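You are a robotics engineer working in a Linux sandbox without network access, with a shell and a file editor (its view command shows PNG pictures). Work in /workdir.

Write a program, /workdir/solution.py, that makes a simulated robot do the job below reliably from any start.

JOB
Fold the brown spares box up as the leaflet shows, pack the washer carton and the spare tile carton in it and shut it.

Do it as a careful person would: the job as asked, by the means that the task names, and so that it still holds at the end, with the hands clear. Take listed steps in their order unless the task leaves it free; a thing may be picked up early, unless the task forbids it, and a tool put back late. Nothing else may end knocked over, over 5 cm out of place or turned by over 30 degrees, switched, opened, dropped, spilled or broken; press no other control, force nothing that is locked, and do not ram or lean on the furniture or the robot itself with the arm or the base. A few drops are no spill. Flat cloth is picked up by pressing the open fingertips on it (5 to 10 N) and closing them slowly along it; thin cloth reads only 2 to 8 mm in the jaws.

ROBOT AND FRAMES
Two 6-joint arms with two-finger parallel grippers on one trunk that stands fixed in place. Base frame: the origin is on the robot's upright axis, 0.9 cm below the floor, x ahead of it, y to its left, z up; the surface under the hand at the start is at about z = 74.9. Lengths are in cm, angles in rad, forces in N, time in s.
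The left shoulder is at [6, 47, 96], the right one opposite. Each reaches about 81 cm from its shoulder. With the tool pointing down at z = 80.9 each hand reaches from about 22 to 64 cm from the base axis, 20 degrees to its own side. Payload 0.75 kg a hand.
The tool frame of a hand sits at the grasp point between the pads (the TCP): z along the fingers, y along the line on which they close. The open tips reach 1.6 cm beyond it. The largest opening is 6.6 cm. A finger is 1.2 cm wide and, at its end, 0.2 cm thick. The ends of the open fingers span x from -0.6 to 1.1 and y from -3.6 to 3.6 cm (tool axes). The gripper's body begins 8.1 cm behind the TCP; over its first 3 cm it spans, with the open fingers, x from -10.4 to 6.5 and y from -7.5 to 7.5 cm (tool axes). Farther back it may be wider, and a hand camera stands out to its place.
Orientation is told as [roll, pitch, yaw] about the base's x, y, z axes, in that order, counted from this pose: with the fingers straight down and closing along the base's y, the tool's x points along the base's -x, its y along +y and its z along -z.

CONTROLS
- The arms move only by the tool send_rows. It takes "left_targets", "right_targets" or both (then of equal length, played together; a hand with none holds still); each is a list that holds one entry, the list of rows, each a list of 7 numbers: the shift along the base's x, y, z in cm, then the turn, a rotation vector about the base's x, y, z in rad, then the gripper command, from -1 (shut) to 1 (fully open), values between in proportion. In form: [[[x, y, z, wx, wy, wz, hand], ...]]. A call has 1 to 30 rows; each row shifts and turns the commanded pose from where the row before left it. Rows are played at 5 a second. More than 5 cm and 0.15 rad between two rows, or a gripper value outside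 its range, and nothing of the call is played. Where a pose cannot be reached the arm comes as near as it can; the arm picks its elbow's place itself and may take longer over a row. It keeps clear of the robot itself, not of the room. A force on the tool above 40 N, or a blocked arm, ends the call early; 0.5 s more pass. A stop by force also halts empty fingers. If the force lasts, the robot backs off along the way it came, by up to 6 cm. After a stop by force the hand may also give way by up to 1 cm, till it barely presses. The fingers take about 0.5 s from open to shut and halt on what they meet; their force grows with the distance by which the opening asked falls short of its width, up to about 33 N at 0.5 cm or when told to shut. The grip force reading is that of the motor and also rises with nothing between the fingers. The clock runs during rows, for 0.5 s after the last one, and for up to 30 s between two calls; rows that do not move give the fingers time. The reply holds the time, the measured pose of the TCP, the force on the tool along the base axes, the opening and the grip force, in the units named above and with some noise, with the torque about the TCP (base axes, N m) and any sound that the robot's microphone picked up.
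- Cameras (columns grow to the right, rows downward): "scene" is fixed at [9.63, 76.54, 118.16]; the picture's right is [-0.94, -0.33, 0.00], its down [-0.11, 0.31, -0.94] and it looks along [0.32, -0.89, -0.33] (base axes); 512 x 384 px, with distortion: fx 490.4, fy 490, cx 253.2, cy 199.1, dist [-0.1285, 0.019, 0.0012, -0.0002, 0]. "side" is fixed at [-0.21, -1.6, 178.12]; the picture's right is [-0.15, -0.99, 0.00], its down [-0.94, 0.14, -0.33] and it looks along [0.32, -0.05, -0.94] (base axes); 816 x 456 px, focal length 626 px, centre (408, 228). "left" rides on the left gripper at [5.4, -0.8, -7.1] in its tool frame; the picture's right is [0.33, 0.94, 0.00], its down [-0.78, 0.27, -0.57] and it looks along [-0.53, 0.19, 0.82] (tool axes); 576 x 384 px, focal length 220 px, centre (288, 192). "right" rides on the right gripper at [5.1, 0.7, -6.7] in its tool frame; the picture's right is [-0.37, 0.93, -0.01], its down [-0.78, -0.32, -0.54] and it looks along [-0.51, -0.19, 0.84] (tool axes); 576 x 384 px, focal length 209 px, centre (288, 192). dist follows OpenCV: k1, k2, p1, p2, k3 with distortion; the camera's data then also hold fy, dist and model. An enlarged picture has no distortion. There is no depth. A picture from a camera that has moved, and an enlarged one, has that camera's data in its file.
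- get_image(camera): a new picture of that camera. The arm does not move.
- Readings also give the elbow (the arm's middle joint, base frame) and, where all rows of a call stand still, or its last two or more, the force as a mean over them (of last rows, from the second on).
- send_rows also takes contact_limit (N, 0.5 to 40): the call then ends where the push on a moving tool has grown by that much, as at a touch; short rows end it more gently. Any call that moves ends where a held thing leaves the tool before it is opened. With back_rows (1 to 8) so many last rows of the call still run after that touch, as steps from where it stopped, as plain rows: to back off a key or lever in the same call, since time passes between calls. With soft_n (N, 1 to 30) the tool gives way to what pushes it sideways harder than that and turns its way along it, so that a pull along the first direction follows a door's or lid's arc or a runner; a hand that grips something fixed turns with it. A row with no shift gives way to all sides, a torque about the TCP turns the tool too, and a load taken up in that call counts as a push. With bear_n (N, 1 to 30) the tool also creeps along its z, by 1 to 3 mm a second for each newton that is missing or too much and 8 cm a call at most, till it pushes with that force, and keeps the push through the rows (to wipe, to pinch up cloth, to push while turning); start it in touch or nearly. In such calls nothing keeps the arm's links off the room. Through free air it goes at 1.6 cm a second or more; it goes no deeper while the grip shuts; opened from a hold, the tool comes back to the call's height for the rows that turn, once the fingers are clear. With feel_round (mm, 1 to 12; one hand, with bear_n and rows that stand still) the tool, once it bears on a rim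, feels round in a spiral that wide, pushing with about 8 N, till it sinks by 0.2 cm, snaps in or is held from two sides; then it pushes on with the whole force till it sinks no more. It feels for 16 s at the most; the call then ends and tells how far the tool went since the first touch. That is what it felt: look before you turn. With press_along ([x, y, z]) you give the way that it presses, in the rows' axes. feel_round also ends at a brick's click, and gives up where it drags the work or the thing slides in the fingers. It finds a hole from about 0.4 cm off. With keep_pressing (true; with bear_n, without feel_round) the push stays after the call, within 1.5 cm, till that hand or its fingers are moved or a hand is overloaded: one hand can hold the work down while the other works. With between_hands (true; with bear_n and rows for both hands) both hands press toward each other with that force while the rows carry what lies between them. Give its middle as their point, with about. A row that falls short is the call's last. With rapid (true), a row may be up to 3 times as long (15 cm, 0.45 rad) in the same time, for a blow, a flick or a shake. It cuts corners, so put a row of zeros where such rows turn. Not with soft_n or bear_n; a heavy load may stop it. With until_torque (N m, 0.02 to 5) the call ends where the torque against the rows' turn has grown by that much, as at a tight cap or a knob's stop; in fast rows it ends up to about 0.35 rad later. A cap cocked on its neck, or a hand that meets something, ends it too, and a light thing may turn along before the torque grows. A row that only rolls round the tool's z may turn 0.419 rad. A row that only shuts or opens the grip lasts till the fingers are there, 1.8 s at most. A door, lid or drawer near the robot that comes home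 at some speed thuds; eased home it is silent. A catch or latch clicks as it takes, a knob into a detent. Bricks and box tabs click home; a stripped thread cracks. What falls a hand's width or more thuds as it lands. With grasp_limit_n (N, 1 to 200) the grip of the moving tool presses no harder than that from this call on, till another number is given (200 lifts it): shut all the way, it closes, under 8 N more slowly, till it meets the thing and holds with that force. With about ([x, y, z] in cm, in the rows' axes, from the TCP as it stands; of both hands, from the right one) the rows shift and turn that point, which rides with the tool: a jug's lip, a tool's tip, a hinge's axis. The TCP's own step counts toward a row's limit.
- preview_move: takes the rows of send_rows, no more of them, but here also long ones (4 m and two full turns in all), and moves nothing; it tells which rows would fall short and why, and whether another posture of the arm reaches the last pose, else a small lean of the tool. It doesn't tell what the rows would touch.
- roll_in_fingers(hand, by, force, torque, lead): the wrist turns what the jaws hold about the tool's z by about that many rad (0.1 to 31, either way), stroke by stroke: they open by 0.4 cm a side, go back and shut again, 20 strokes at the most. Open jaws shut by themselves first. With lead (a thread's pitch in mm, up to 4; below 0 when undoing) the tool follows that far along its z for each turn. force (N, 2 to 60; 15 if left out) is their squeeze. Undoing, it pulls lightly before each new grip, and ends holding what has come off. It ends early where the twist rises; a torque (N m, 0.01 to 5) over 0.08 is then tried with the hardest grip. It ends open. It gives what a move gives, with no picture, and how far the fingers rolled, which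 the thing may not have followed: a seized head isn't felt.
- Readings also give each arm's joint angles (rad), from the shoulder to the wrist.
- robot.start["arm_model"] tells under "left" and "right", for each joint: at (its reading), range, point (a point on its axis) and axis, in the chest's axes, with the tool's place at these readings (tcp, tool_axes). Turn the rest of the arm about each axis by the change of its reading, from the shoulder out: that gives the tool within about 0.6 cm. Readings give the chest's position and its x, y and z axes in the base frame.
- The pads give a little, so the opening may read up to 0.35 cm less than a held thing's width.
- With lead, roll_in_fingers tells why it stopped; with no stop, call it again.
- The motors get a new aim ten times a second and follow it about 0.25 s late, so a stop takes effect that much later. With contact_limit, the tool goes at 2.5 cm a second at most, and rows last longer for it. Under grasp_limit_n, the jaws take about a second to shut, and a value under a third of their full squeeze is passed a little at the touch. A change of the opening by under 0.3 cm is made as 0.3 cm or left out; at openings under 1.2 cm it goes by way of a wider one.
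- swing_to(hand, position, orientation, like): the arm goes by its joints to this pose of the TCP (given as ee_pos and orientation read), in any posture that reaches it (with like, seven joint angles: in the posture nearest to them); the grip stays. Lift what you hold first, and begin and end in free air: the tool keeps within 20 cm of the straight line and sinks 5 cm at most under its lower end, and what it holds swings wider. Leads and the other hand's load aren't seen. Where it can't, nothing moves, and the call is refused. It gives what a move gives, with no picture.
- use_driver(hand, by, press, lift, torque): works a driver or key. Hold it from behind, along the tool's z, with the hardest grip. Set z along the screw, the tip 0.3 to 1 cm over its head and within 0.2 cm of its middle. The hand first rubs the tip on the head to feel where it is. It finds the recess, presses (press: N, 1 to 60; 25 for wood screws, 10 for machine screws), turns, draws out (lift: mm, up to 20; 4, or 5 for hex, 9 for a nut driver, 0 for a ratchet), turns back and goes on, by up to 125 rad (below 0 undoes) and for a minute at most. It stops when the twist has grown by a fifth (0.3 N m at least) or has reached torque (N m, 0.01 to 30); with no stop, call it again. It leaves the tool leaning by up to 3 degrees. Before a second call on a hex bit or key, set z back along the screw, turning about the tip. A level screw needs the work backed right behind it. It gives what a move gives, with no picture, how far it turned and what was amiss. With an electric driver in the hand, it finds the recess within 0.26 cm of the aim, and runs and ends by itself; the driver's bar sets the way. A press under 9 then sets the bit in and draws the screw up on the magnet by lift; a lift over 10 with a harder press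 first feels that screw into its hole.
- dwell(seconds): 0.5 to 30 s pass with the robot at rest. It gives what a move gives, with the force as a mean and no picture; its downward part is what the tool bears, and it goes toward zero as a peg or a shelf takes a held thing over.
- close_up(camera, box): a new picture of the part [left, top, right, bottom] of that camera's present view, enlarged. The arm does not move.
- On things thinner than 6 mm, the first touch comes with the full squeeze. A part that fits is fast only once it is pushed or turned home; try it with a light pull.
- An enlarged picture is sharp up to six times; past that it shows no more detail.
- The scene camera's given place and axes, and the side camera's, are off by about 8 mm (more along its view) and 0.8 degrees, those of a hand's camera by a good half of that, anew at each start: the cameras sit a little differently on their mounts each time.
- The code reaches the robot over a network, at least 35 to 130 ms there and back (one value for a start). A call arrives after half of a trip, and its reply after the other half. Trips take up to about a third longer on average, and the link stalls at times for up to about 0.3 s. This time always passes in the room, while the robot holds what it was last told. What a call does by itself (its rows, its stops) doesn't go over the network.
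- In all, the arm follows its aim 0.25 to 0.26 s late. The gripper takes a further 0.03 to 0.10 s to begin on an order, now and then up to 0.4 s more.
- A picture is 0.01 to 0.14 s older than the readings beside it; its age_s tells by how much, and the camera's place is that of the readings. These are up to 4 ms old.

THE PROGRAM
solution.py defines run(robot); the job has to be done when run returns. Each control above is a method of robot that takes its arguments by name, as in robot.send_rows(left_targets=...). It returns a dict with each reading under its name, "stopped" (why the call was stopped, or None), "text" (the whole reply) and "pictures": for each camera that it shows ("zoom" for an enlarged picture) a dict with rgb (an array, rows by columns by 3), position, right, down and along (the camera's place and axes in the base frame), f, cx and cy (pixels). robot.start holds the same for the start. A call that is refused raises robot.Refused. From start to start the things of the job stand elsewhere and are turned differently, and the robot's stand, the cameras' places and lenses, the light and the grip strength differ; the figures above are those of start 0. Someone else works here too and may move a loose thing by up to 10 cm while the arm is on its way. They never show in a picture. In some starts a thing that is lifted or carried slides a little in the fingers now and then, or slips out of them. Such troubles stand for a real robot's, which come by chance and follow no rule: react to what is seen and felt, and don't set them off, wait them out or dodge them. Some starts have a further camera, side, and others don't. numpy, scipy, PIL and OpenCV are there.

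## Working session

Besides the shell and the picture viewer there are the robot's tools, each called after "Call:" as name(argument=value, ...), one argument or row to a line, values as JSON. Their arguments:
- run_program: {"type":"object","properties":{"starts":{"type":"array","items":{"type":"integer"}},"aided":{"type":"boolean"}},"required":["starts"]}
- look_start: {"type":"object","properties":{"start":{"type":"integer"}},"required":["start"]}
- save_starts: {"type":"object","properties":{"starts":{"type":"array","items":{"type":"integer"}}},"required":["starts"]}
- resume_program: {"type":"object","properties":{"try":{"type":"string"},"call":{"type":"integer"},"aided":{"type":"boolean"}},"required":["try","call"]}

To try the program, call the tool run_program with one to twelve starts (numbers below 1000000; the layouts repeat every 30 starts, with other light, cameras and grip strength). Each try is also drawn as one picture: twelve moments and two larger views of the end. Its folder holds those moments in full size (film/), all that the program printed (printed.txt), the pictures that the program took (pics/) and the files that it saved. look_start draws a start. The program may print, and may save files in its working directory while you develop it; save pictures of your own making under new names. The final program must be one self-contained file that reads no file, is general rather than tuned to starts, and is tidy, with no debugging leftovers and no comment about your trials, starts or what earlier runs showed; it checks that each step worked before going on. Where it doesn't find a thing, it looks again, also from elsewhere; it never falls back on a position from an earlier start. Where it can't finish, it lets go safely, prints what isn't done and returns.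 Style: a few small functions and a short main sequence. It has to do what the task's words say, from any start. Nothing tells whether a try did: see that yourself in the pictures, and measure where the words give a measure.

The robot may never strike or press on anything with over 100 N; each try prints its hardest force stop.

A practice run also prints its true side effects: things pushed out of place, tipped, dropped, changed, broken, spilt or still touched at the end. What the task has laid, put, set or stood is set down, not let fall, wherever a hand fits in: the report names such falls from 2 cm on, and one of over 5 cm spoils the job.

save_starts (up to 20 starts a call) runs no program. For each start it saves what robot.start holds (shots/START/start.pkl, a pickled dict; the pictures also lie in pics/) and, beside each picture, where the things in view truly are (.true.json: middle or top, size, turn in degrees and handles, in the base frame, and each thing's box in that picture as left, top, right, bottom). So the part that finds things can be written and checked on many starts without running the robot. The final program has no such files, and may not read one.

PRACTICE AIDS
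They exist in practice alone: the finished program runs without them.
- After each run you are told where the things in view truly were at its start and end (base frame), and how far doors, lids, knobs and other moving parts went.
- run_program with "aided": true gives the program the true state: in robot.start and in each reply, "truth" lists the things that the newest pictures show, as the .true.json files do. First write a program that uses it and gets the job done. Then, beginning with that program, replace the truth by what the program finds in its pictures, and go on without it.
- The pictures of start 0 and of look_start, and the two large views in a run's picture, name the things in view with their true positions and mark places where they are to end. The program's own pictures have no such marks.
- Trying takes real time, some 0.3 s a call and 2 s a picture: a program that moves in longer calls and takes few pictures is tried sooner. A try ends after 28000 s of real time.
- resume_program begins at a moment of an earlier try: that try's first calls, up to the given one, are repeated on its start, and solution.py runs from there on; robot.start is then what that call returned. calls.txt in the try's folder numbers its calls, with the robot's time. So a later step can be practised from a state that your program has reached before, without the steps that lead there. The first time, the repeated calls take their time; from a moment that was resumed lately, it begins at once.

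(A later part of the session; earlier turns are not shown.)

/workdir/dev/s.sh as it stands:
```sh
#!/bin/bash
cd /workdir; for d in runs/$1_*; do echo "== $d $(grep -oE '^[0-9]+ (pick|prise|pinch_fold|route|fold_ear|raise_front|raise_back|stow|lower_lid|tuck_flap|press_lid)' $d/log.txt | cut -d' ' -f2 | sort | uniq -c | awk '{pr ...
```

```bash
cd /workdir; dev/s.sh 087
```

```text
== runs/087_start101 fold_ear:4 pick:2 pinch_fold:2 prise:4 raise_front:9 route:2 
572 TROUBLE play < move < roll_front < fold_front < carry_out stopped in row 9 (left hand): the force on the tool passed its limit at 40 N (the readings FW=91 WT=37 IW=62 RS=89 LS=82 RFE=100 LFE=95 RBE=86 LBE=83 RW=1
691 TROUBLE play < move < roll_front < fold_front < carry_out stopped in row 9 (left hand): the force on the tool passed its limit at 40 N (the readings FW=91 WT=37 IW=62 RS=88 LS=82 RFE=100 LFE=94 RBE=86 LBE=83 RW=1
828 TROUBLE play < catch_up < swing < lock_front < fold_front < carry_out stopped in row 6 (left hand): the arm was blocked; the commanded pose is now the measured  FW=-22 WT=30 IW=72 BW=29 L=-3 RS=92 LS=84 RFE=89 LFE=79 RBE=88 LB
913 TROUBLE tries < look < carry_out the box does not look as it should WT=23 IW=70 BW=7 RS=78 LS=83 RFE=84 LFE=79 RBE=86 LBE=83
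918 GAVE UP the box does not look as it should
918 END WT=23 IW=70 L=-2 F=-1 RFE=84 RW=1 t=2639/2118
== runs/087_start102 fold_ear:4 lower_lid:1 pick:4 pinch_fold:4 press_lid:1 prise:6 raise_back:1 raise_front:1 route:2 stow:2 tuck_flap:1 
786 END FW=89 WT=83 IW=96 L=95 F=85 RFE=90 LFE=90 t=2038/1731
== runs/087_start103 fold_ear:4 lower_lid:1 pick:4 pinch_fold:4 press_lid:1 prise:4 raise_back:1 raise_front:1 route:2 stow:2 tuck_flap:1 
723 END FW=89 WT=82 IW=97 F=85 RFE=90 LFE=90 t=1888/1609
== runs/087_start104 fold_ear:4 lower_lid:1 pick:4 pinch_fold:4 press_lid:1 prise:5 raise_back:1 raise_front:1 route:2 stow:2 tuck_flap:1 
750 END FW=89 WT=81 IW=98 L=96 F=84 RS=90 RFE=90 LFE=90 t=1978/1688
== runs/087_start107 fold_ear:4 lower_lid:1 pick:4 pinch_fold:4 press_lid:1 prise:4 raise_back:1 raise_front:1 route:2 stow:2 tuck_flap:1 
732 END FW=89 WT=81 IW=98 L=94 F=86 RFE=90 LFE=90 t=1890/1645
== runs/087_start108 fold_ear:4 pick:2 pinch_fold:2 prise:4 raise_front:4 route:3 
583 TROUBLE play < move < roll_front < fold_front < carry_out stopped in row 10 (left hand): the force on the tool passed its limit at 41 N (the reading FW=91 WT=36 IW=62 RS=89 LS=81 RFE=101 LFE=95 RBE=82 LBE=84 RW=1
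627 TROUBLE play < catch_up < swing < lock_front < fold_front < carry_out stopped in row 5 (left hand): the arm was blocked; the commanded pose is now the measured  FW=56 WT=13 IW=6 BW=18 L=3 RS=92 LS=78 RFE=89 LFE=81 RBE=87 LBE=8
683 TROUBLE tries < look < carry_out the box does not look as it should IW=24 BW=5 L=-1 RS=78 LS=78 RFE=86 LFE=81 RBE=87 LBE=84 RW=4
732 TROUBLE tries < look < carry_out the box does not look as it should IW=24 BW=5 L=-1 RS=78 LS=78 RFE=86 LFE=81 RBE=87 LBE=84 RW=4
737 GAVE UP the box does not look as it should
737 END WT=27 IW=24 L=-1 RFE=86 RW=4 t=2090/1716
== runs/087_start111 fold_ear:4 lower_lid:1 pick:4 pinch_fold:4 press_lid:1 prise:4 raise_back:1 raise_front:1 route:3 stow:2 tuck_flap:1 
750 END FW=89 WT=82 IW=97 L=95 F=85 RFE=90 LFE=90 t=2004/1723
== runs/087_start113 fold_ear:4 lower_lid:1 pick:4 pinch_fold:4 press_lid:1 prise:4 raise_back:1 raise_front:1 route:2 stow:2 tuck_flap:1 
710 END FW=89 WT=80 IW=98 L=95 F=84 RFE=90 LFE=90 t=1829/1583
== runs/087_start114 fold_ear:4 pick:2 pinch_fold:2 prise:4 raise_front:6 route:3 
525 TROUBLE play < move < roll_front < fold_front < carry_out stopped in row 9 (left hand): the force on the tool passed its limit at 40 N (the readings FW=91 WT=48 IW=48 RS=90 LS=83 RFE=106 LFE=98 RBE=84 LBE=83 RW=1
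766 TROUBLE tries < look < fold_front < carry_out the box does not look as it should RS=81 LS=66 RFE=79 LFE=81 RBE=84 LBE=83 RW=1
810 TROUBLE tries < look < carry_out the box does not look as it should RS=81 LS=66 RFE=79 LFE=81 RBE=84 LBE=83 RW=1
854 TROUBLE tries < look < carry_out the box does not look as it should RS=81 LS=66 RFE=79 LFE=81 RBE=84 LBE=83 RW=1
859 GAVE UP the box does not look as it should
859 END WT=33 IW=52 RFE=79 RW=1 t=2545/1997
== runs/087_start92 fold_ear:4 lower_lid:1 pick:3 pinch_fold:5 press_lid:1 prise:11 raise_back:1 raise_front:3 route:2 stow:2 tuck_flap:1 
723 TROUBLE play < move < roll_front < fold_front < carry_out stopped in row 11 (left hand): the force on the tool passed its limit at 40 N (the reading FW=91 WT=47 IW=34 RS=88 LS=81 RFE=96 LFE=97 RBE=85 LBE=79
1057 END FW=90 WT=79 IW=100 F=85 RFE=90 LFE=90 t=2596/2168
== runs/087_start96 fold_ear:4 lower_lid:1 pick:3 pinch_fold:4 press_lid:1 prise:6 raise_back:1 raise_front:1 route:2 stow:2 tuck_flap:1 
777 END FW=89 WT=81 IW=98 F=86 RFE=90 LFE=90 t=1931/1660
== runs/087_start97 fold_ear:4 lower_lid:1 pick:4 pinch_fold:4 press_lid:1 prise:5 raise_back:1 raise_front:1 route:2 stow:2 tuck_flap:1 
750 END FW=89 WT=82 IW=98 L=95 F=85 RS=90 RFE=90 LFE=90 t=1971/1667
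```

```bash
cd /workdir && for s in 92 101 108 114; do echo == $s; sed -n '/CK fold_ears/,/CK fold_front/p' runs/087_start$s/log.txt | grep -vE 'jaws r|unsound|held thing' | sed -E 's/ t=.*//; s/ +/ /g' | cut -c1-190 | head -16; done; for s in 96 97 102 103 104 107 111 113; do echo $s $(grep 'CK fold_ears' runs/087_start$s/log.txt | cut -d' ' -f4-7) $(sed -n '/roll_front/,/CK fold_front/p' runs/087_start$s/log.txt | head -6 | grep -vE 'CK|look' | sed -E 's/ t=.*//; s/ +/ /g; s/!! heard//; s/!! stopped stopped//' | cut -c1-66 | tr '\n' '|'); done
```

```text
== 92
642 CK fold_ears RS=72 LS=76 RFE=84 LFE=84 RBE=85 LBE=79
642 raise_front
653 roll_front
659 jaws l 0 10 -> 2.71 9.0 [ 0.05 -1. -2.7 ] [-0.07 0.08 0.23]
663 lock_front
689 look l (34.6,0.7,-177) moved 0.0,0.0,0 fit 161/63/2 FW=50/22 WT=50/49 IW=50/22 RS=74/77 LS=77/82
689 look l (34.6,0.7,-177) moved 0.0,0.0,0 fit 163/63/2 
699 look r (34.7,0.6,-177) moved -0.1,0.1,-0 fit 352/2/4 FW=9/nan WT=69/nan IW=0/nan
710 look l (34.8,0.6,-178) moved -0.1,-0.0,-0 fit 170/41/4 FW=13/22
710 raise_front
721 roll_front
723 !! stopped stopped in row 11 (left hand): the force on the tool passed its limit at 40 N (the readings are from after the
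723 TROUBLE play < move < roll_front < fold_front < carry_out stopped in row 11 (left hand): the force on the tool passed its limit at 40 N (the reading FW=91 WT=47 IW=34 RS=88 LS=81 RFE=96 
743 look r (35.2,0.4,-178) moved -0.4,0.2,-1 fit 221/36/2 FW=32/50 WT=48/47 IW=46/22
743 raise_front
753 roll_front
== 101
466 CK fold_ears RS=75 LS=78 RFE=84 LFE=83 RBE=86 LBE=84
466 raise_front
477 roll_front
483 jaws l 0 10 -> 0.84 21.6 [-1.89 1.91 1. ] [-0.35 0.09 0.46]
487 lock_front
514 look l (35.7,1.2,180) moved -0.4,-0.3,-1 fit 309/59/5 FW=45/46 WT=53/40 IW=50/63 RS=78/78 LS=78/84
514 raise_front
525 roll_front
530 jaws l 0 10 -> 3.13 12.0 [-1.28 10.59 -9.6 ] [ 0.86 0.43 -1.16]
534 lock_front
559 look l (35.3,1.5,-180) moved 0.4,-0.3,1 fit 295/49/2 FW=40/41 IW=52/66
559 raise_front
570 roll_front
572 !! stopped stopped in row 9 (left hand): the force on the tool passed its limit at 40 N (the readings are from after the 
572 TROUBLE play < move < roll_front < fold_front < carry_out stopped in row 9 (left hand): the force on the tool passed its limit at 40 N (the readings FW=91 WT=37 IW=62 RS=89 LS=82 RFE=100
593 look r (35.4,1.0,180) moved -0.2,0.5,-0 fit 313/5/5 FW=51/52 WT=48/37 IW=51/62
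== 108
462 CK fold_ears RS=75 LS=75 RFE=86 LFE=83 RBE=87 LBE=84
462 raise_front
473 roll_front
479 jaws l 0 10 -> 0.83 19.3 [-1.35 2.03 -0.6 ] [-0.28 0.11 0.08]
483 lock_front
510 look l (34.8,1.2,-178) moved 0.0,-0.2,1 fit 251/11/6 FW=47/47 WT=53/49 IW=60/63 RS=79/80 LS=78/81
510 raise_front
521 roll_front
526 jaws l 0 10 -> 2.91 10.4 [ -1.56 9.96 -10.1 ] [ 0.86 0.3 -0.9 ]
530 lock_front
551 look l (34.1,1.4,-177) moved 0.7,-0.2,1 fit 236/10/3 FW=41/41 WT=61/47 IW=52/68 RBE=88/82
551 route
569 look r (35.6,1.2,-180) moved -0.1,-0.2,0 fit 211/1/1 
569 raise_front
581 roll_front
583 !! stopped stopped in row 10 (left hand): the force on the tool passed its limit at 41 N (the readings are from after the
== 114
466 CK fold_ears RS=75 LS=77 RFE=86 LFE=82 RBE=84 LBE=83
466 raise_front
477 roll_front
483 jaws l 0 10 -> 1.74 9.6 [-0.63 2.89 -5.1 ] [-0.17 0.26 0.13]
487 lock_front
512 look l (36.2,1.8,179) moved -0.4,-0.6,-0 fit 237/27/8 FW=52/49 WT=52/55 IW=49/46 RS=79/81 LS=78/82
512 raise_front
523 roll_front
525 !! stopped stopped in row 9 (left hand): the force on the tool passed its limit at 40 N (the readings are from after the 
525 TROUBLE play < move < roll_front < fold_front < carry_out stopped in row 9 (left hand): the force on the tool passed its limit at 40 N (the readings FW=91 WT=48 IW=48 RS=90 LS=83 RFE=106
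544 look r (36.3,1.5,179) moved -0.1,0.3,-1 fit 266/7/11 FW=54/52 WT=50/51 IW=46/46
544 raise_front
554 roll_front
559 jaws l 0 10 -> 2.38 10.0 [ 0.37 6.01 -10.9 ] [ 0.68 0.2 -1.16]
563 lock_front
588 look l (35.8,1.3,179) moved 0.5,0.2,1 fit 259/9/6 FW=22/16 WT=53/45 IW=52/65
96 RS=74 LS=76 RFE=83 LFE=82 515 roll_front|518 in row 7 (left hand): the held thing left the tool; the comma|521 click, click|521 jaws l 0 10 -> 0.9 11.0 [ 0.75 -1.14 1.3 ] [-0.39 0.25 0.36]|525 lock_front|
97 RS=76 LS=77 RFE=86 LFE=83 490 roll_front|493 in row 7 (left hand): the held thing left the tool; the comma|496 jaws l 0 10 -> 0.86 21.2 [ 0.8 -0.7 -0.5] [-0.22 0.1 0.29]|497 click, click|500 lock_front|
102 RS=76 LS=74 RFE=84 LFE=84 531 roll_front|534 in row 7 (left hand): the held thing left the tool; the comma|537 jaws l 0 10 -> 0.87 16.9 [-0.39 0.31 -0.9 ] [-0.38 0.28 0.46]|538 click, click|541 lock_front|
103 RS=76 LS=80 RFE=87 LFE=84 468 roll_front|470 in row 12 (left hand): the held thing left the tool; the comm|472 in row 7 (left hand): the held thing left the tool; the comma|475 jaws l 0 10 -> 0.86 20.5 [-1.43 2.74 0.5 ] [-0.06 0.29 0.33]|476 click, click|479 lock_front|
104 RS=76 LS=78 RFE=86 LFE=83 498 roll_front|501 in row 7 (left hand): the held thing left the tool; the comma|504 jaws l 0 10 -> 0.88 12.3 [ 0.33 1.59 -0.4 ] [-0.3 0.14 0.24]|505 click, click|508 lock_front|
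107 RS=75 LS=77 RFE=85 LFE=84 470 roll_front|472 in row 12 (left hand): the held thing left the tool; the comm|476 jaws l 0 10 -> 0.87 13.8 [ 0.21 0.39 -0.3 ] [-0.15 0.14 0.33]|477 click, click|480 lock_front|
111 RS=76 LS=77 RFE=85 LFE=82 488 roll_front|490 in row 12 (left hand): the held thing left the tool; the comm|492 in row 7 (left hand): the held thing left the tool; the comma|493 in row 1 (left hand): the held thing left the tool; the comma|496 jaws l 0 10 -> 0.9 8.2 [ 0.1 1.8 -1.2] [-0.29 0.29 0.36]|497 click, click|
113 RS=76 LS=78 RFE=87 LFE=83 460 roll_front|465 jaws l 0 10 -> 0.88 8.7 [ 0.37 1.89 -0.3 ] [ 0.25 0.04 -0.09]|466 click, click|469 lock_front|
```

```bash
cd /workdir && wc -l src/*.py && cat src/f_front.py
```

```text
  312 src/a_base.py
   74 src/b_box.py
  405 src/c_see.py
   89 src/d_cartons.py
  176 src/e_sides.py
  122 src/f_front.py
  235 src/g_lid.py
   30 src/z_main.py
 1443 total

# ---------------------------------------------------------------- the ears and the front wall

LOCKED = {"front wall": 89.4, "wall top": 82, "inner wall": 97, "left side": 89, "right side": 89,
          "left front ear": 90, "right front ear": 90}


def own_end(rig, arm):
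    """1 for the arm at the lid's end of the box, -1 for the one at the front."""
    return 1 if arm is rig.right else -1


def hold_down(rig, arm):
    end = own_end(rig, arm)
    pose = tool([0, 0.5 + 9.5 * end, CARD + 0.4], lean(45, 90 * end), end * X)
    rig.swing(arm, shift(z=7.4) @ pose, 0)
    rig.move({arm: shift(z=0.6) @ pose}, pause=0)
    rig.move({arm: [pose, Way(pose, -16 * Z)]}, 0.4)


def fold_ear(rig, arm, name, top):
    """Sweep an ear round with one finger, past square, since it springs back."""
    end, side = own_end(rig, arm), np.sign(PANELS[name].hinge[0])

    def finger(angle, off=0, force=0):
        along, behind = (turn(Z, side * end * a)[:3, :3] @ (end * Y) for a in (angle, angle - 90))
        tilt = 0.3 * behind * [side * behind[0] < 0, 1, 0] + 0.05 * end * Y
        at = [7.8 * side, 6.33 * end, 1 + 0.6 * abs(behind[1])] + (4.1 - 0.25 * end) * along
        return Way(tool(at + (off + 0.15 + abs(behind) @ [0.1, 0.55, 0]) * behind, -Z - tilt, end * X, 1.6 * side * end),
                   -force * behind)

    angle = rig.box.folds[name]
    rig.box.expect(name, 84)
    rig.swing(arm, shift(z=5) @ finger(angle, 1.6).pose, 3)
    rig.move({arm: finger(angle, 1.6)})
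    rig.move({arm: [finger(a, 0, a / 60) for a in np.linspace(angle, top, 12)]}, 0.7)
    rig.wait(10)
    rig.move({arm: [finger(120), finger(100), finger(85), shift(z=5) @ finger(85).pose]}, 0.8)


def fold_ears(rig):
    for arm, pair in ((rig.right, " back ear"), (rig.left, " front ear")):
        for attempt in tries(5, "the ears do not stay in"):
            sides = [side for side in ("right", "left") if rig.box.folds[side + pair] < 70]
            if not sides:
                break
            slide(rig)
            rig.frame, holder = rig.box.pose, rig.other(arm)
            rig.retire(arm)
            hold_down(rig, holder)
            for side in sides:
                rig.box.expect(side + " side", rig.box.folds[side + " side"], 7)
                fold_ear(rig, arm, side + pair, 136 + 3 * attempt)
            rig.retire(arm)
            rig.let_go(holder, 0)
            rig.look(arm)


def front_hand(y, z, tilt, gap=0, force=(0, 0)):
    """The left hand on the box's middle line, leaning to the front, told by its upper fingertip."""
    return Way(tool([0, y, z], lean(tilt, 270), -Y, -gap / 2), np.array([0, *force]), gap)


def raise_front(rig):
    """The right hand tips the box by a side, so that the left one gets under the front wall, and then holds it."""
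    left, right = rig.arms
    rig.frame, grip = rig.box.pose, tool([7.65, 0.5, 1.6], lean(35, 90), X)
    tipped = [turn(-X, angle, 6.65 * Y) @ grip for angle in (9, 18)]
    rig.swing(left, front_hand(-18, 7, 42).pose, 0)
    rig.swing(right, shift(0.5, 0, 5) @ grip, 4)
    rig.move({right: [shift(0.5) @ grip, grip]})
    rig.grasp(right, "right side", 18)
    rig.move({right: tipped})
    rig.move({left: [front_hand(-17.5, 2, 42), front_hand(-13.5, 1.2, 42)]})
    rig.move({right: [tipped[0], grip, Way(grip, -14 * Z)]}, 0.5)
    if rig.box.folds["wall top"] + rig.box.folds["inner wall"] < 50:
        ways = [front_hand(-10, 2.5, 42, 0, (1, 1)), front_hand(-7, 3.5, 42, 0, (3, 0)),
                front_hand(-6.8, 8.3, 40, 4.8, (2, 0)), front_hand(-4.4, 7.7, 35, 4.8, (3, -1))]
    else:
        ways = [front_hand(-12, 6.5, 42, 4.8), front_hand(-3.5, 6.5, 42, 4.8, (3, 0))]
    for name in ("front wall", "wall top", "inner wall"):
        rig.box.expect(name, 50)
    rig.move({left: ways}, 0.5)


def roll_front(rig):
    """Roll the inner wall over the ears, squeeze it against the front wall and stroke it down."""
    left = rig.left
    rig.move({left: [front_hand(-2.9, 6, 30, 4.8, (2, -3)), front_hand(-2.6, 4.85, 22, 4.4, (2, -4))]}, 0.5)
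    rig.move({left: [front_hand(-2.8, 3.1, 10, 3.8, (3, -3)), front_hand(-2.8, 1.5, 0, 3.8, (3, -2)),
                     front_hand(-2.8, 0.45, 0, 3.8, (3, -1))]}, 0.4)
    rig.move({left: [front_hand(-5.1, 0.45, 0, 1.6, (1, 0)), front_hand(-5.7, 0.45, 0, 1.05)]}, 0.3)
    rig.move({left: [front_hand(-5.55, 0.5, 0, 1.4), front_hand(-5.55, 2.2, 0, 1.4)]}, 0.3)
    rig.jaws(left, 0, 10)
    rig.move({left: front_hand(-6.25, 1, 0, 0, (0, -16))}, 0.2)
    rig.let_go(left, 4)


def lock_front(rig):
    """Press on the wall's top till the tabs click into their slots."""
    top = tool([0, -6.15, 4.85], lean(10, 270), -X)
    rig.swing(rig.left, shift(z=3) @ top, 3)
    rig.move({rig.left: shift(z=0.45) @ top})
    for force in (6, 12, 18, 26):
        rig.move({rig.left: Way(top, -force * Z)}, pause=3)
    rig.move({rig.left: shift(z=4) @ top})


def fold_front(rig):
    for attempt in tries(5, "the front wall does not lock"):
        if rig.box.folds["front wall"] < 80 and "click" not in rig.heard:
            slide(rig)
            raise_front(rig)
            roll_front(rig)
        lock_front(rig)
        rig.retire(rig.left)
        rig.let_go(rig.right, 3)
        for name in LOCKED if "click" in rig.heard else ():
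            rig.box.expect(name, LOCKED[name], 1)
        rig.look(rig.left)
        if rig.box.folds["front wall"] > 80 and rig.heard.count("click") + attempt > 1:
            return
```

```bash
cd /workdir && cat src/a_base.py
```

```text
"""Fold the spares box as its leaflet shows, pack the two cartons in it and shut it.

Lengths are in cm, forces in N, joint angles in rad and all other angles in degrees.
The box frame lies on the bench under the middle of the box's floor: X points to its
right side, Y to its lid and Z up. A fold angle is 0 when flat and 90 when shut.
"""
from collections import namedtuple
from contextlib import suppress
from itertools import chain, cycle, product

import cv2
import numpy as np
from numpy.linalg import inv, norm
from scipy.linalg import block_diag
from scipy.spatial import ConvexHull
from scipy.spatial.transform import Rotation

X, Y, Z = np.eye(3)
ZERO = np.zeros(3)


class Failed(Exception):
    """A step did not come out as it should."""


def tries(count, trouble):
    """Count the attempts at a step, and give up when they run out."""
    yield from range(count)
    raise Failed(trouble)


# ---------------------------------------------------------------- geometry

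def frame(axes=np.eye(3), origin=ZERO):
    pose = np.eye(4)
    pose[:3, :3], pose[:3, 3] = axes, origin
    return pose


def shift(x=0, y=0, z=0):
    return frame(origin=(x, y, z))


def twist(six):
    """The pose given by a shift and a rotation vector."""
    return frame(cv2.Rodrigues(np.array(six[3:], float))[0], six[:3])


def turn(axis, angle, about=ZERO):
    axes = cv2.Rodrigues(axis * np.radians(angle))[0]
    return frame(axes, about - axes @ about)


def apply(pose, points):
    return np.asarray(points, float) @ pose[:3, :3].T + pose[:3, 3]


def difference(a, b):
    """The shift and the rotation vector that lead from pose b to pose a."""
    return np.r_[a[:3, 3] - b[:3, 3], Rotation.from_matrix(a[:3, :3] @ b[:3, :3].T).as_rotvec()]


def nudged(pose, six):
    return frame(twist(six)[:3, :3] @ pose[:3, :3], pose[:3, 3] + six[:3])


def unit(vector):
    return vector / (norm(vector, axis=-1, keepdims=True) + 1e-12)


def polar(angle):
    return np.exp(1j * np.radians(angle))


def heading(vector):
    return np.degrees(np.arctan2(vector[1], vector[0]))


def wrap(angle):
    return (angle + 180) % 360 - 180


# ---------------------------------------------------------------- arms

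OPEN = 6.6
JOINTS = [0, 1, 3, 4, 5, 6]
FRICTION = np.array([4.5, 11, 8, 2, 1.5, 5]) * 1e-3    # rad by which a moving joint trails
STIFFNESS = np.array([67, 290, 190, 65, 110, 15])      # N m / rad against a push on the tool
BEARING = np.array([69, 424, 363, 125, 59, 17])        # N m / rad against the arm's own weight
HAND_HULL = [(0, 0, 2), (-11, 0, -10), (7, 0, -8), (0, 8, -8), (0, -8, -8), (0, 0, -23)]

Way = namedtuple("Way", "pose force gap", defaults=(ZERO, None))


def tip(y=0):
    """A point on the line through the fingertips, in tool axes."""
    return np.array([0.25, y, 1.6])


def lean(angle, toward):
    """The fingers' direction when the wrist leans by angle toward a heading."""
    return (turn(Z, toward) @ turn(Y, angle))[:3, :3] @ -Z


def tool(at, along, jaws, y=0):
    """The tool pose that puts tip(y) at a point, with given finger and closing directions."""
    side = unit(np.cross(jaws, along))
    axes = np.c_[side, np.cross(unit(along), side), unit(along)]
    return frame(axes, at - axes @ tip(y))


def blend(a, b, share):
    axes = cv2.Rodrigues(share * difference(b, a)[3:])[0] @ a[:3, :3]
    return frame(axes, (1 - share) * apply(a, tip()) + share * apply(b, tip()) - axes @ tip())


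def camera_pose(picture):
    axes = np.array([picture["right"], picture["down"], picture["along"]]).T
    return frame(Rotation.from_matrix(axes).as_matrix(), picture["position"])


class Arm:
    """One soft arm: its kinematics, its calibration and what it was last told."""

    def __init__(self, name, start):
        model, chest = start["arm_model"][name], np.array(start["chest position"])
        self.name = name
        self.at, self.range, points, axes = (np.array(model[key])[JOINTS] for key in ("at", "range", "point", "axis"))
        self.points, self.axes = points + chest, unit(axes)
        self.tool = frame(Rotation.from_matrix(np.transpose(model["tool_axes"])).as_matrix(), model["tcp"] + chest)
        self.base, self.offset = np.eye(4), np.zeros(6)
        self.take(start)
        self.mount = inv(self.read) @ camera_pose(start["pictures"][name])
        self.gap, self.bench_colour = self.opening, None
        self.rest()

    def take(self, reply):
        """Note the readings of a reply."""
        axes = Rotation.from_euler("xyz", reply[self.name + "_orientation"]).as_matrix() @ np.diag([-1, 1, -1])
        self.read = frame(axes, reply[self.name + "_ee_pos"])
        self.joints = self.inverse(self.read, np.array(reply[self.name + "_joint angles"])[JOINTS], margin=-0.1)[0]
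        self.opening, self.felt = reply[self.name + "_opening"], reply[self.name + "_ft_force"]

    def rest(self):
        """Start afresh from the readings, as the robot does after a stop."""
        self.q, self.aim, self.force = self.joints, self.read, ZERO
        self.lag = self.bend = np.zeros(6)

    def chain(self, q):
        """The tool pose, the Jacobian and a point on each joint's axis."""
        pose, points, axes = np.eye(4), np.zeros((6, 3)), np.zeros((6, 3))
        for i, angle in enumerate(np.degrees(q - self.at)):
            points[i], axes[i] = apply(pose, self.points[i]), pose[:3, :3] @ self.axes[i]
            pose = pose @ turn(self.axes[i], angle, self.points[i])
        pose = pose @ self.tool
        return pose, np.c_[np.cross(axes, pose[:3, 3] - points), axes].T, points

    def inverse(self, pose, q, margin=0.03):
        """The joint angles near q for a pose, and whether they reach it."""
        weight = np.array([1, 1, 1, 20, 20, 20])
        for _ in range(40):
            got, jacobian, _ = self.chain(q)
            error, jacobian = difference(pose, got) * weight, jacobian * weight[:, None]
            if abs(error).max() < 0.002:
                break
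            step = np.linalg.solve(jacobian.T @ jacobian + 0.3 * np.eye(6), jacobian.T @ error)
            q = np.clip(q + step / max(1, abs(step).max() / 0.4), *(self.range + [margin, -margin]).T)
        return q, abs(error).max() < 0.1

    def pose(self, q):
        """Where the tool truly is when the joints read q."""
        return self.base @ self.chain(q + self.offset)[0]

    def solve(self, pose, q):
        q, reached = self.inverse(inv(self.base) @ pose, q + self.offset)
        return q - self.offset, reached

    def posture(self, pose):
        """Joint angles for a true pose, with the elbow up and the wrist bent down, or None."""
        shoulder, elbow, wrist = self.points[[1, 2, 4]]
        if norm(apply(pose @ inv(self.tool), wrist) - shoulder) > norm(elbow - shoulder) + norm(wrist - elbow):
            return None
        for forearm, roll in product((0, 1.5, -1.5), (0, 2, -2)):
            q, reached = self.solve(pose, np.array([0, 0.4, 1.8, forearm, 0.8, roll]))
            if reached and q[2] > 0.2 and q[4] > 0:
                return q
        return None

    def row(self, q, force, gap):
        """The row that brings the joints to q in spite of sag, friction and the force to be exerted."""
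        pose, jacobian, points = self.chain(q)
        weight = sum(mass * np.cross(jacobian[3:].T, at - points)[:, 2] * (np.arange(6) < borne_by)
                     for at, borne_by, mass in ((points[2], 2, 0.82), (points[4], 3, 0.8), (pose[:3, 3], 6, 0.38)))
        bend = jacobian[:3].T @ force / 100 / STIFFNESS
        self.lag = np.clip(self.lag + 4 * (q - self.q) + bend - self.bend, -FRICTION, FRICTION)
        step = difference(shift(z=0.23) @ self.chain(q + 0.098 * weight / BEARING + self.lag + bend)[0], self.aim)
        step /= max(1, norm(step[:3]) / 4.9, norm(step[3:]) / 0.149)
        self.q, self.aim, self.force, self.bend, self.gap = q, nudged(self.aim, step), force, bend, gap
        return [*step.tolist(), float(np.clip(2 * gap / OPEN - 1, -1, 1))]


class Rig:
    """Both arms. Poses and forces are given in self.frame."""

    def __init__(self, robot):
        self.robot = robot
        self.arms = self.left, self.right = Arm("left", robot.start), Arm("right", robot.start)
        self.frame = np.eye(4)
        self.heard = ""

    def call(self, control, **arguments):
        reply = getattr(self.robot, control)(**arguments)
        self.heard += reply.get("heard") or ""
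        if "left_ee_pos" in reply:
            for arm in self.arms:
                arm.take(reply)
        return reply

    def wait(self, seconds):
        self.call("dwell", seconds=seconds)

    def now(self, arm):
        return inv(self.frame) @ arm.pose(arm.joints)

    def told(self, arm):
        return Way(inv(self.frame) @ arm.pose(arm.q), self.frame[:3, :3].T @ arm.force, arm.gap)

    def play(self, tracks, **options):
        """Play {arm: [(joints, force, gap), ...]}, one entry a row."""
        done, count = 0, len(next(iter(tracks.values())))
        while done < count:
            rows = {arm.name + "_targets": [[arm.row(*entry) for entry in track[done:done + 30]]]
                    for arm, track in tracks.items()}
            stop = self.call("send_rows", **rows, **options)["stopped"]
            if not stop:
                done += 30
            elif "held thing" in stop:
                done += int(stop.split("row ")[1].split()[0]) - 1
                for arm in self.arms:
                    arm.aim = shift(z=0.5) @ arm.read
            else:
                for arm in self.arms:
                    arm.rest()
                raise Failed(stop)

    def move(self, paths, step=1.5, pause=1, **options):
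        """Move along {arm: ways or poses} in straight lines, the arms keeping pace with each other."""
        paths = {arm: path if isinstance(path, list) else [path] for arm, path in paths.items()}
        last = {arm: self.told(arm) for arm in paths}
        tracks = {arm: [(arm.q,)] for arm in paths}
        for leg in range(max(map(len, paths.values()))):
            legs, rows = {}, 1
            for arm, path in paths.items():
                a, b = last[arm], path[min(leg, len(path) - 1)]
                b = b if isinstance(b, Way) else Way(b)
                last[arm] = b = b._replace(gap=a.gap if b.gap is None else b.gap)
                legs[arm], change = (a, b), difference(b.pose, a.pose)
                rows = max(rows, 1 + int(max(norm(change[:3]) / step, norm(change[3:]) / 0.09, norm(b.force - a.force) / 5)))
            for (arm, (a, b)), share in product(legs.items(), np.arange(1, rows + 1) / rows):
                q = arm.solve(self.frame @ blend(a.pose, b.pose, share), tracks[arm][-1][0])[0]
                force = self.frame[:3, :3] @ (a.force + share * (b.force - a.force))
                tracks[arm].append((q, force, a.gap + share * (b.gap - a.gap)))
        self.play({arm: track[1:] + track[-1:] * pause for arm, track in tracks.items()}, **options)

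    def bear(self, arm, ways, force, step=1.5, **options):
        """Go along ways while the fingers bear down with about that force, as it is felt."""
        for way in ways:
            down = np.clip(0.5 * (force - arm.felt[2]) - arm.force[2], 0, 1.5 * force)
            self.move({arm: way._replace(force=-down * Z)}, step, pause=0, **options)

    def jaws(self, arm, gap, limit=200):
        self.move({arm: self.told(arm)._replace(gap=gap)}, pause=2 if limit == 200 else 5, grasp_limit_n=limit)

    def grasp(self, arm, name, limit=200):
        self.jaws(arm, 0, limit)
        if not 0.08 < arm.opening < 1.3:
            raise Failed(f"the {name} is not in the hand")

    def swing(self, arm, pose, gap=None):
        """Go through free air: the fingertips in a straight line, the wrist by its joints."""
        goal = arm.posture(self.frame @ pose)
        if goal is None:
            raise Failed(f"out of the {arm.name} hand's reach")
        a, b = (apply(arm.chain(q)[0], tip()) for q in (arm.q, goal))
        rows = 2 + int(max(abs(goal - arm.q) @ [1.5, 1.5, 1.5, 1, 1, 1] / 0.12, norm(b - a) / 3))
        track = []
        for share in np.r_[np.arange(1, rows), rows - 0.3, rows, rows] / rows:
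            q = arm.q + share * (goal - arm.q)
            for _ in range(4):
                got, jacobian, _ = arm.chain(q)
                slope, error = jacobian[:3, :3], a + share * (b - a) - apply(got, tip())
                q[:3] += np.linalg.solve(slope.T @ slope + 20 * np.eye(3), slope.T @ error)
            track.append((q, ZERO, arm.gap if gap is None else gap))
        self.play({arm: track}, **({} if gap is None else {"grasp_limit_n": 200}))
        error = difference(arm.read, arm.chain(goal)[0])
        if norm(error[:3]) > 0.4:
            error[3:] *= norm(error[3:]) > 0.025
            arm.aim = nudged(arm.aim, error)
            self.catch_up(arm)

    def catch_up(self, arm):
        """Lead an arm that has fallen short on to the posture it was told."""
        goal, arm.q = arm.q, arm.joints
        rows = 2 + int(abs(goal - arm.q).sum() / 0.05)
        self.play({arm: [(q, ZERO, arm.gap) for q in np.linspace(arm.q, goal, rows)]})

    def let_go(self, arm, gap):
        """Take the strain out of the arm, open the jaws and draw the fingers back."""
        here = self.now(arm)
        self.move({arm: here})
        self.jaws(arm, gap)
        self.move({arm: shift(z=2) @ here @ shift(z=-5)})
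```

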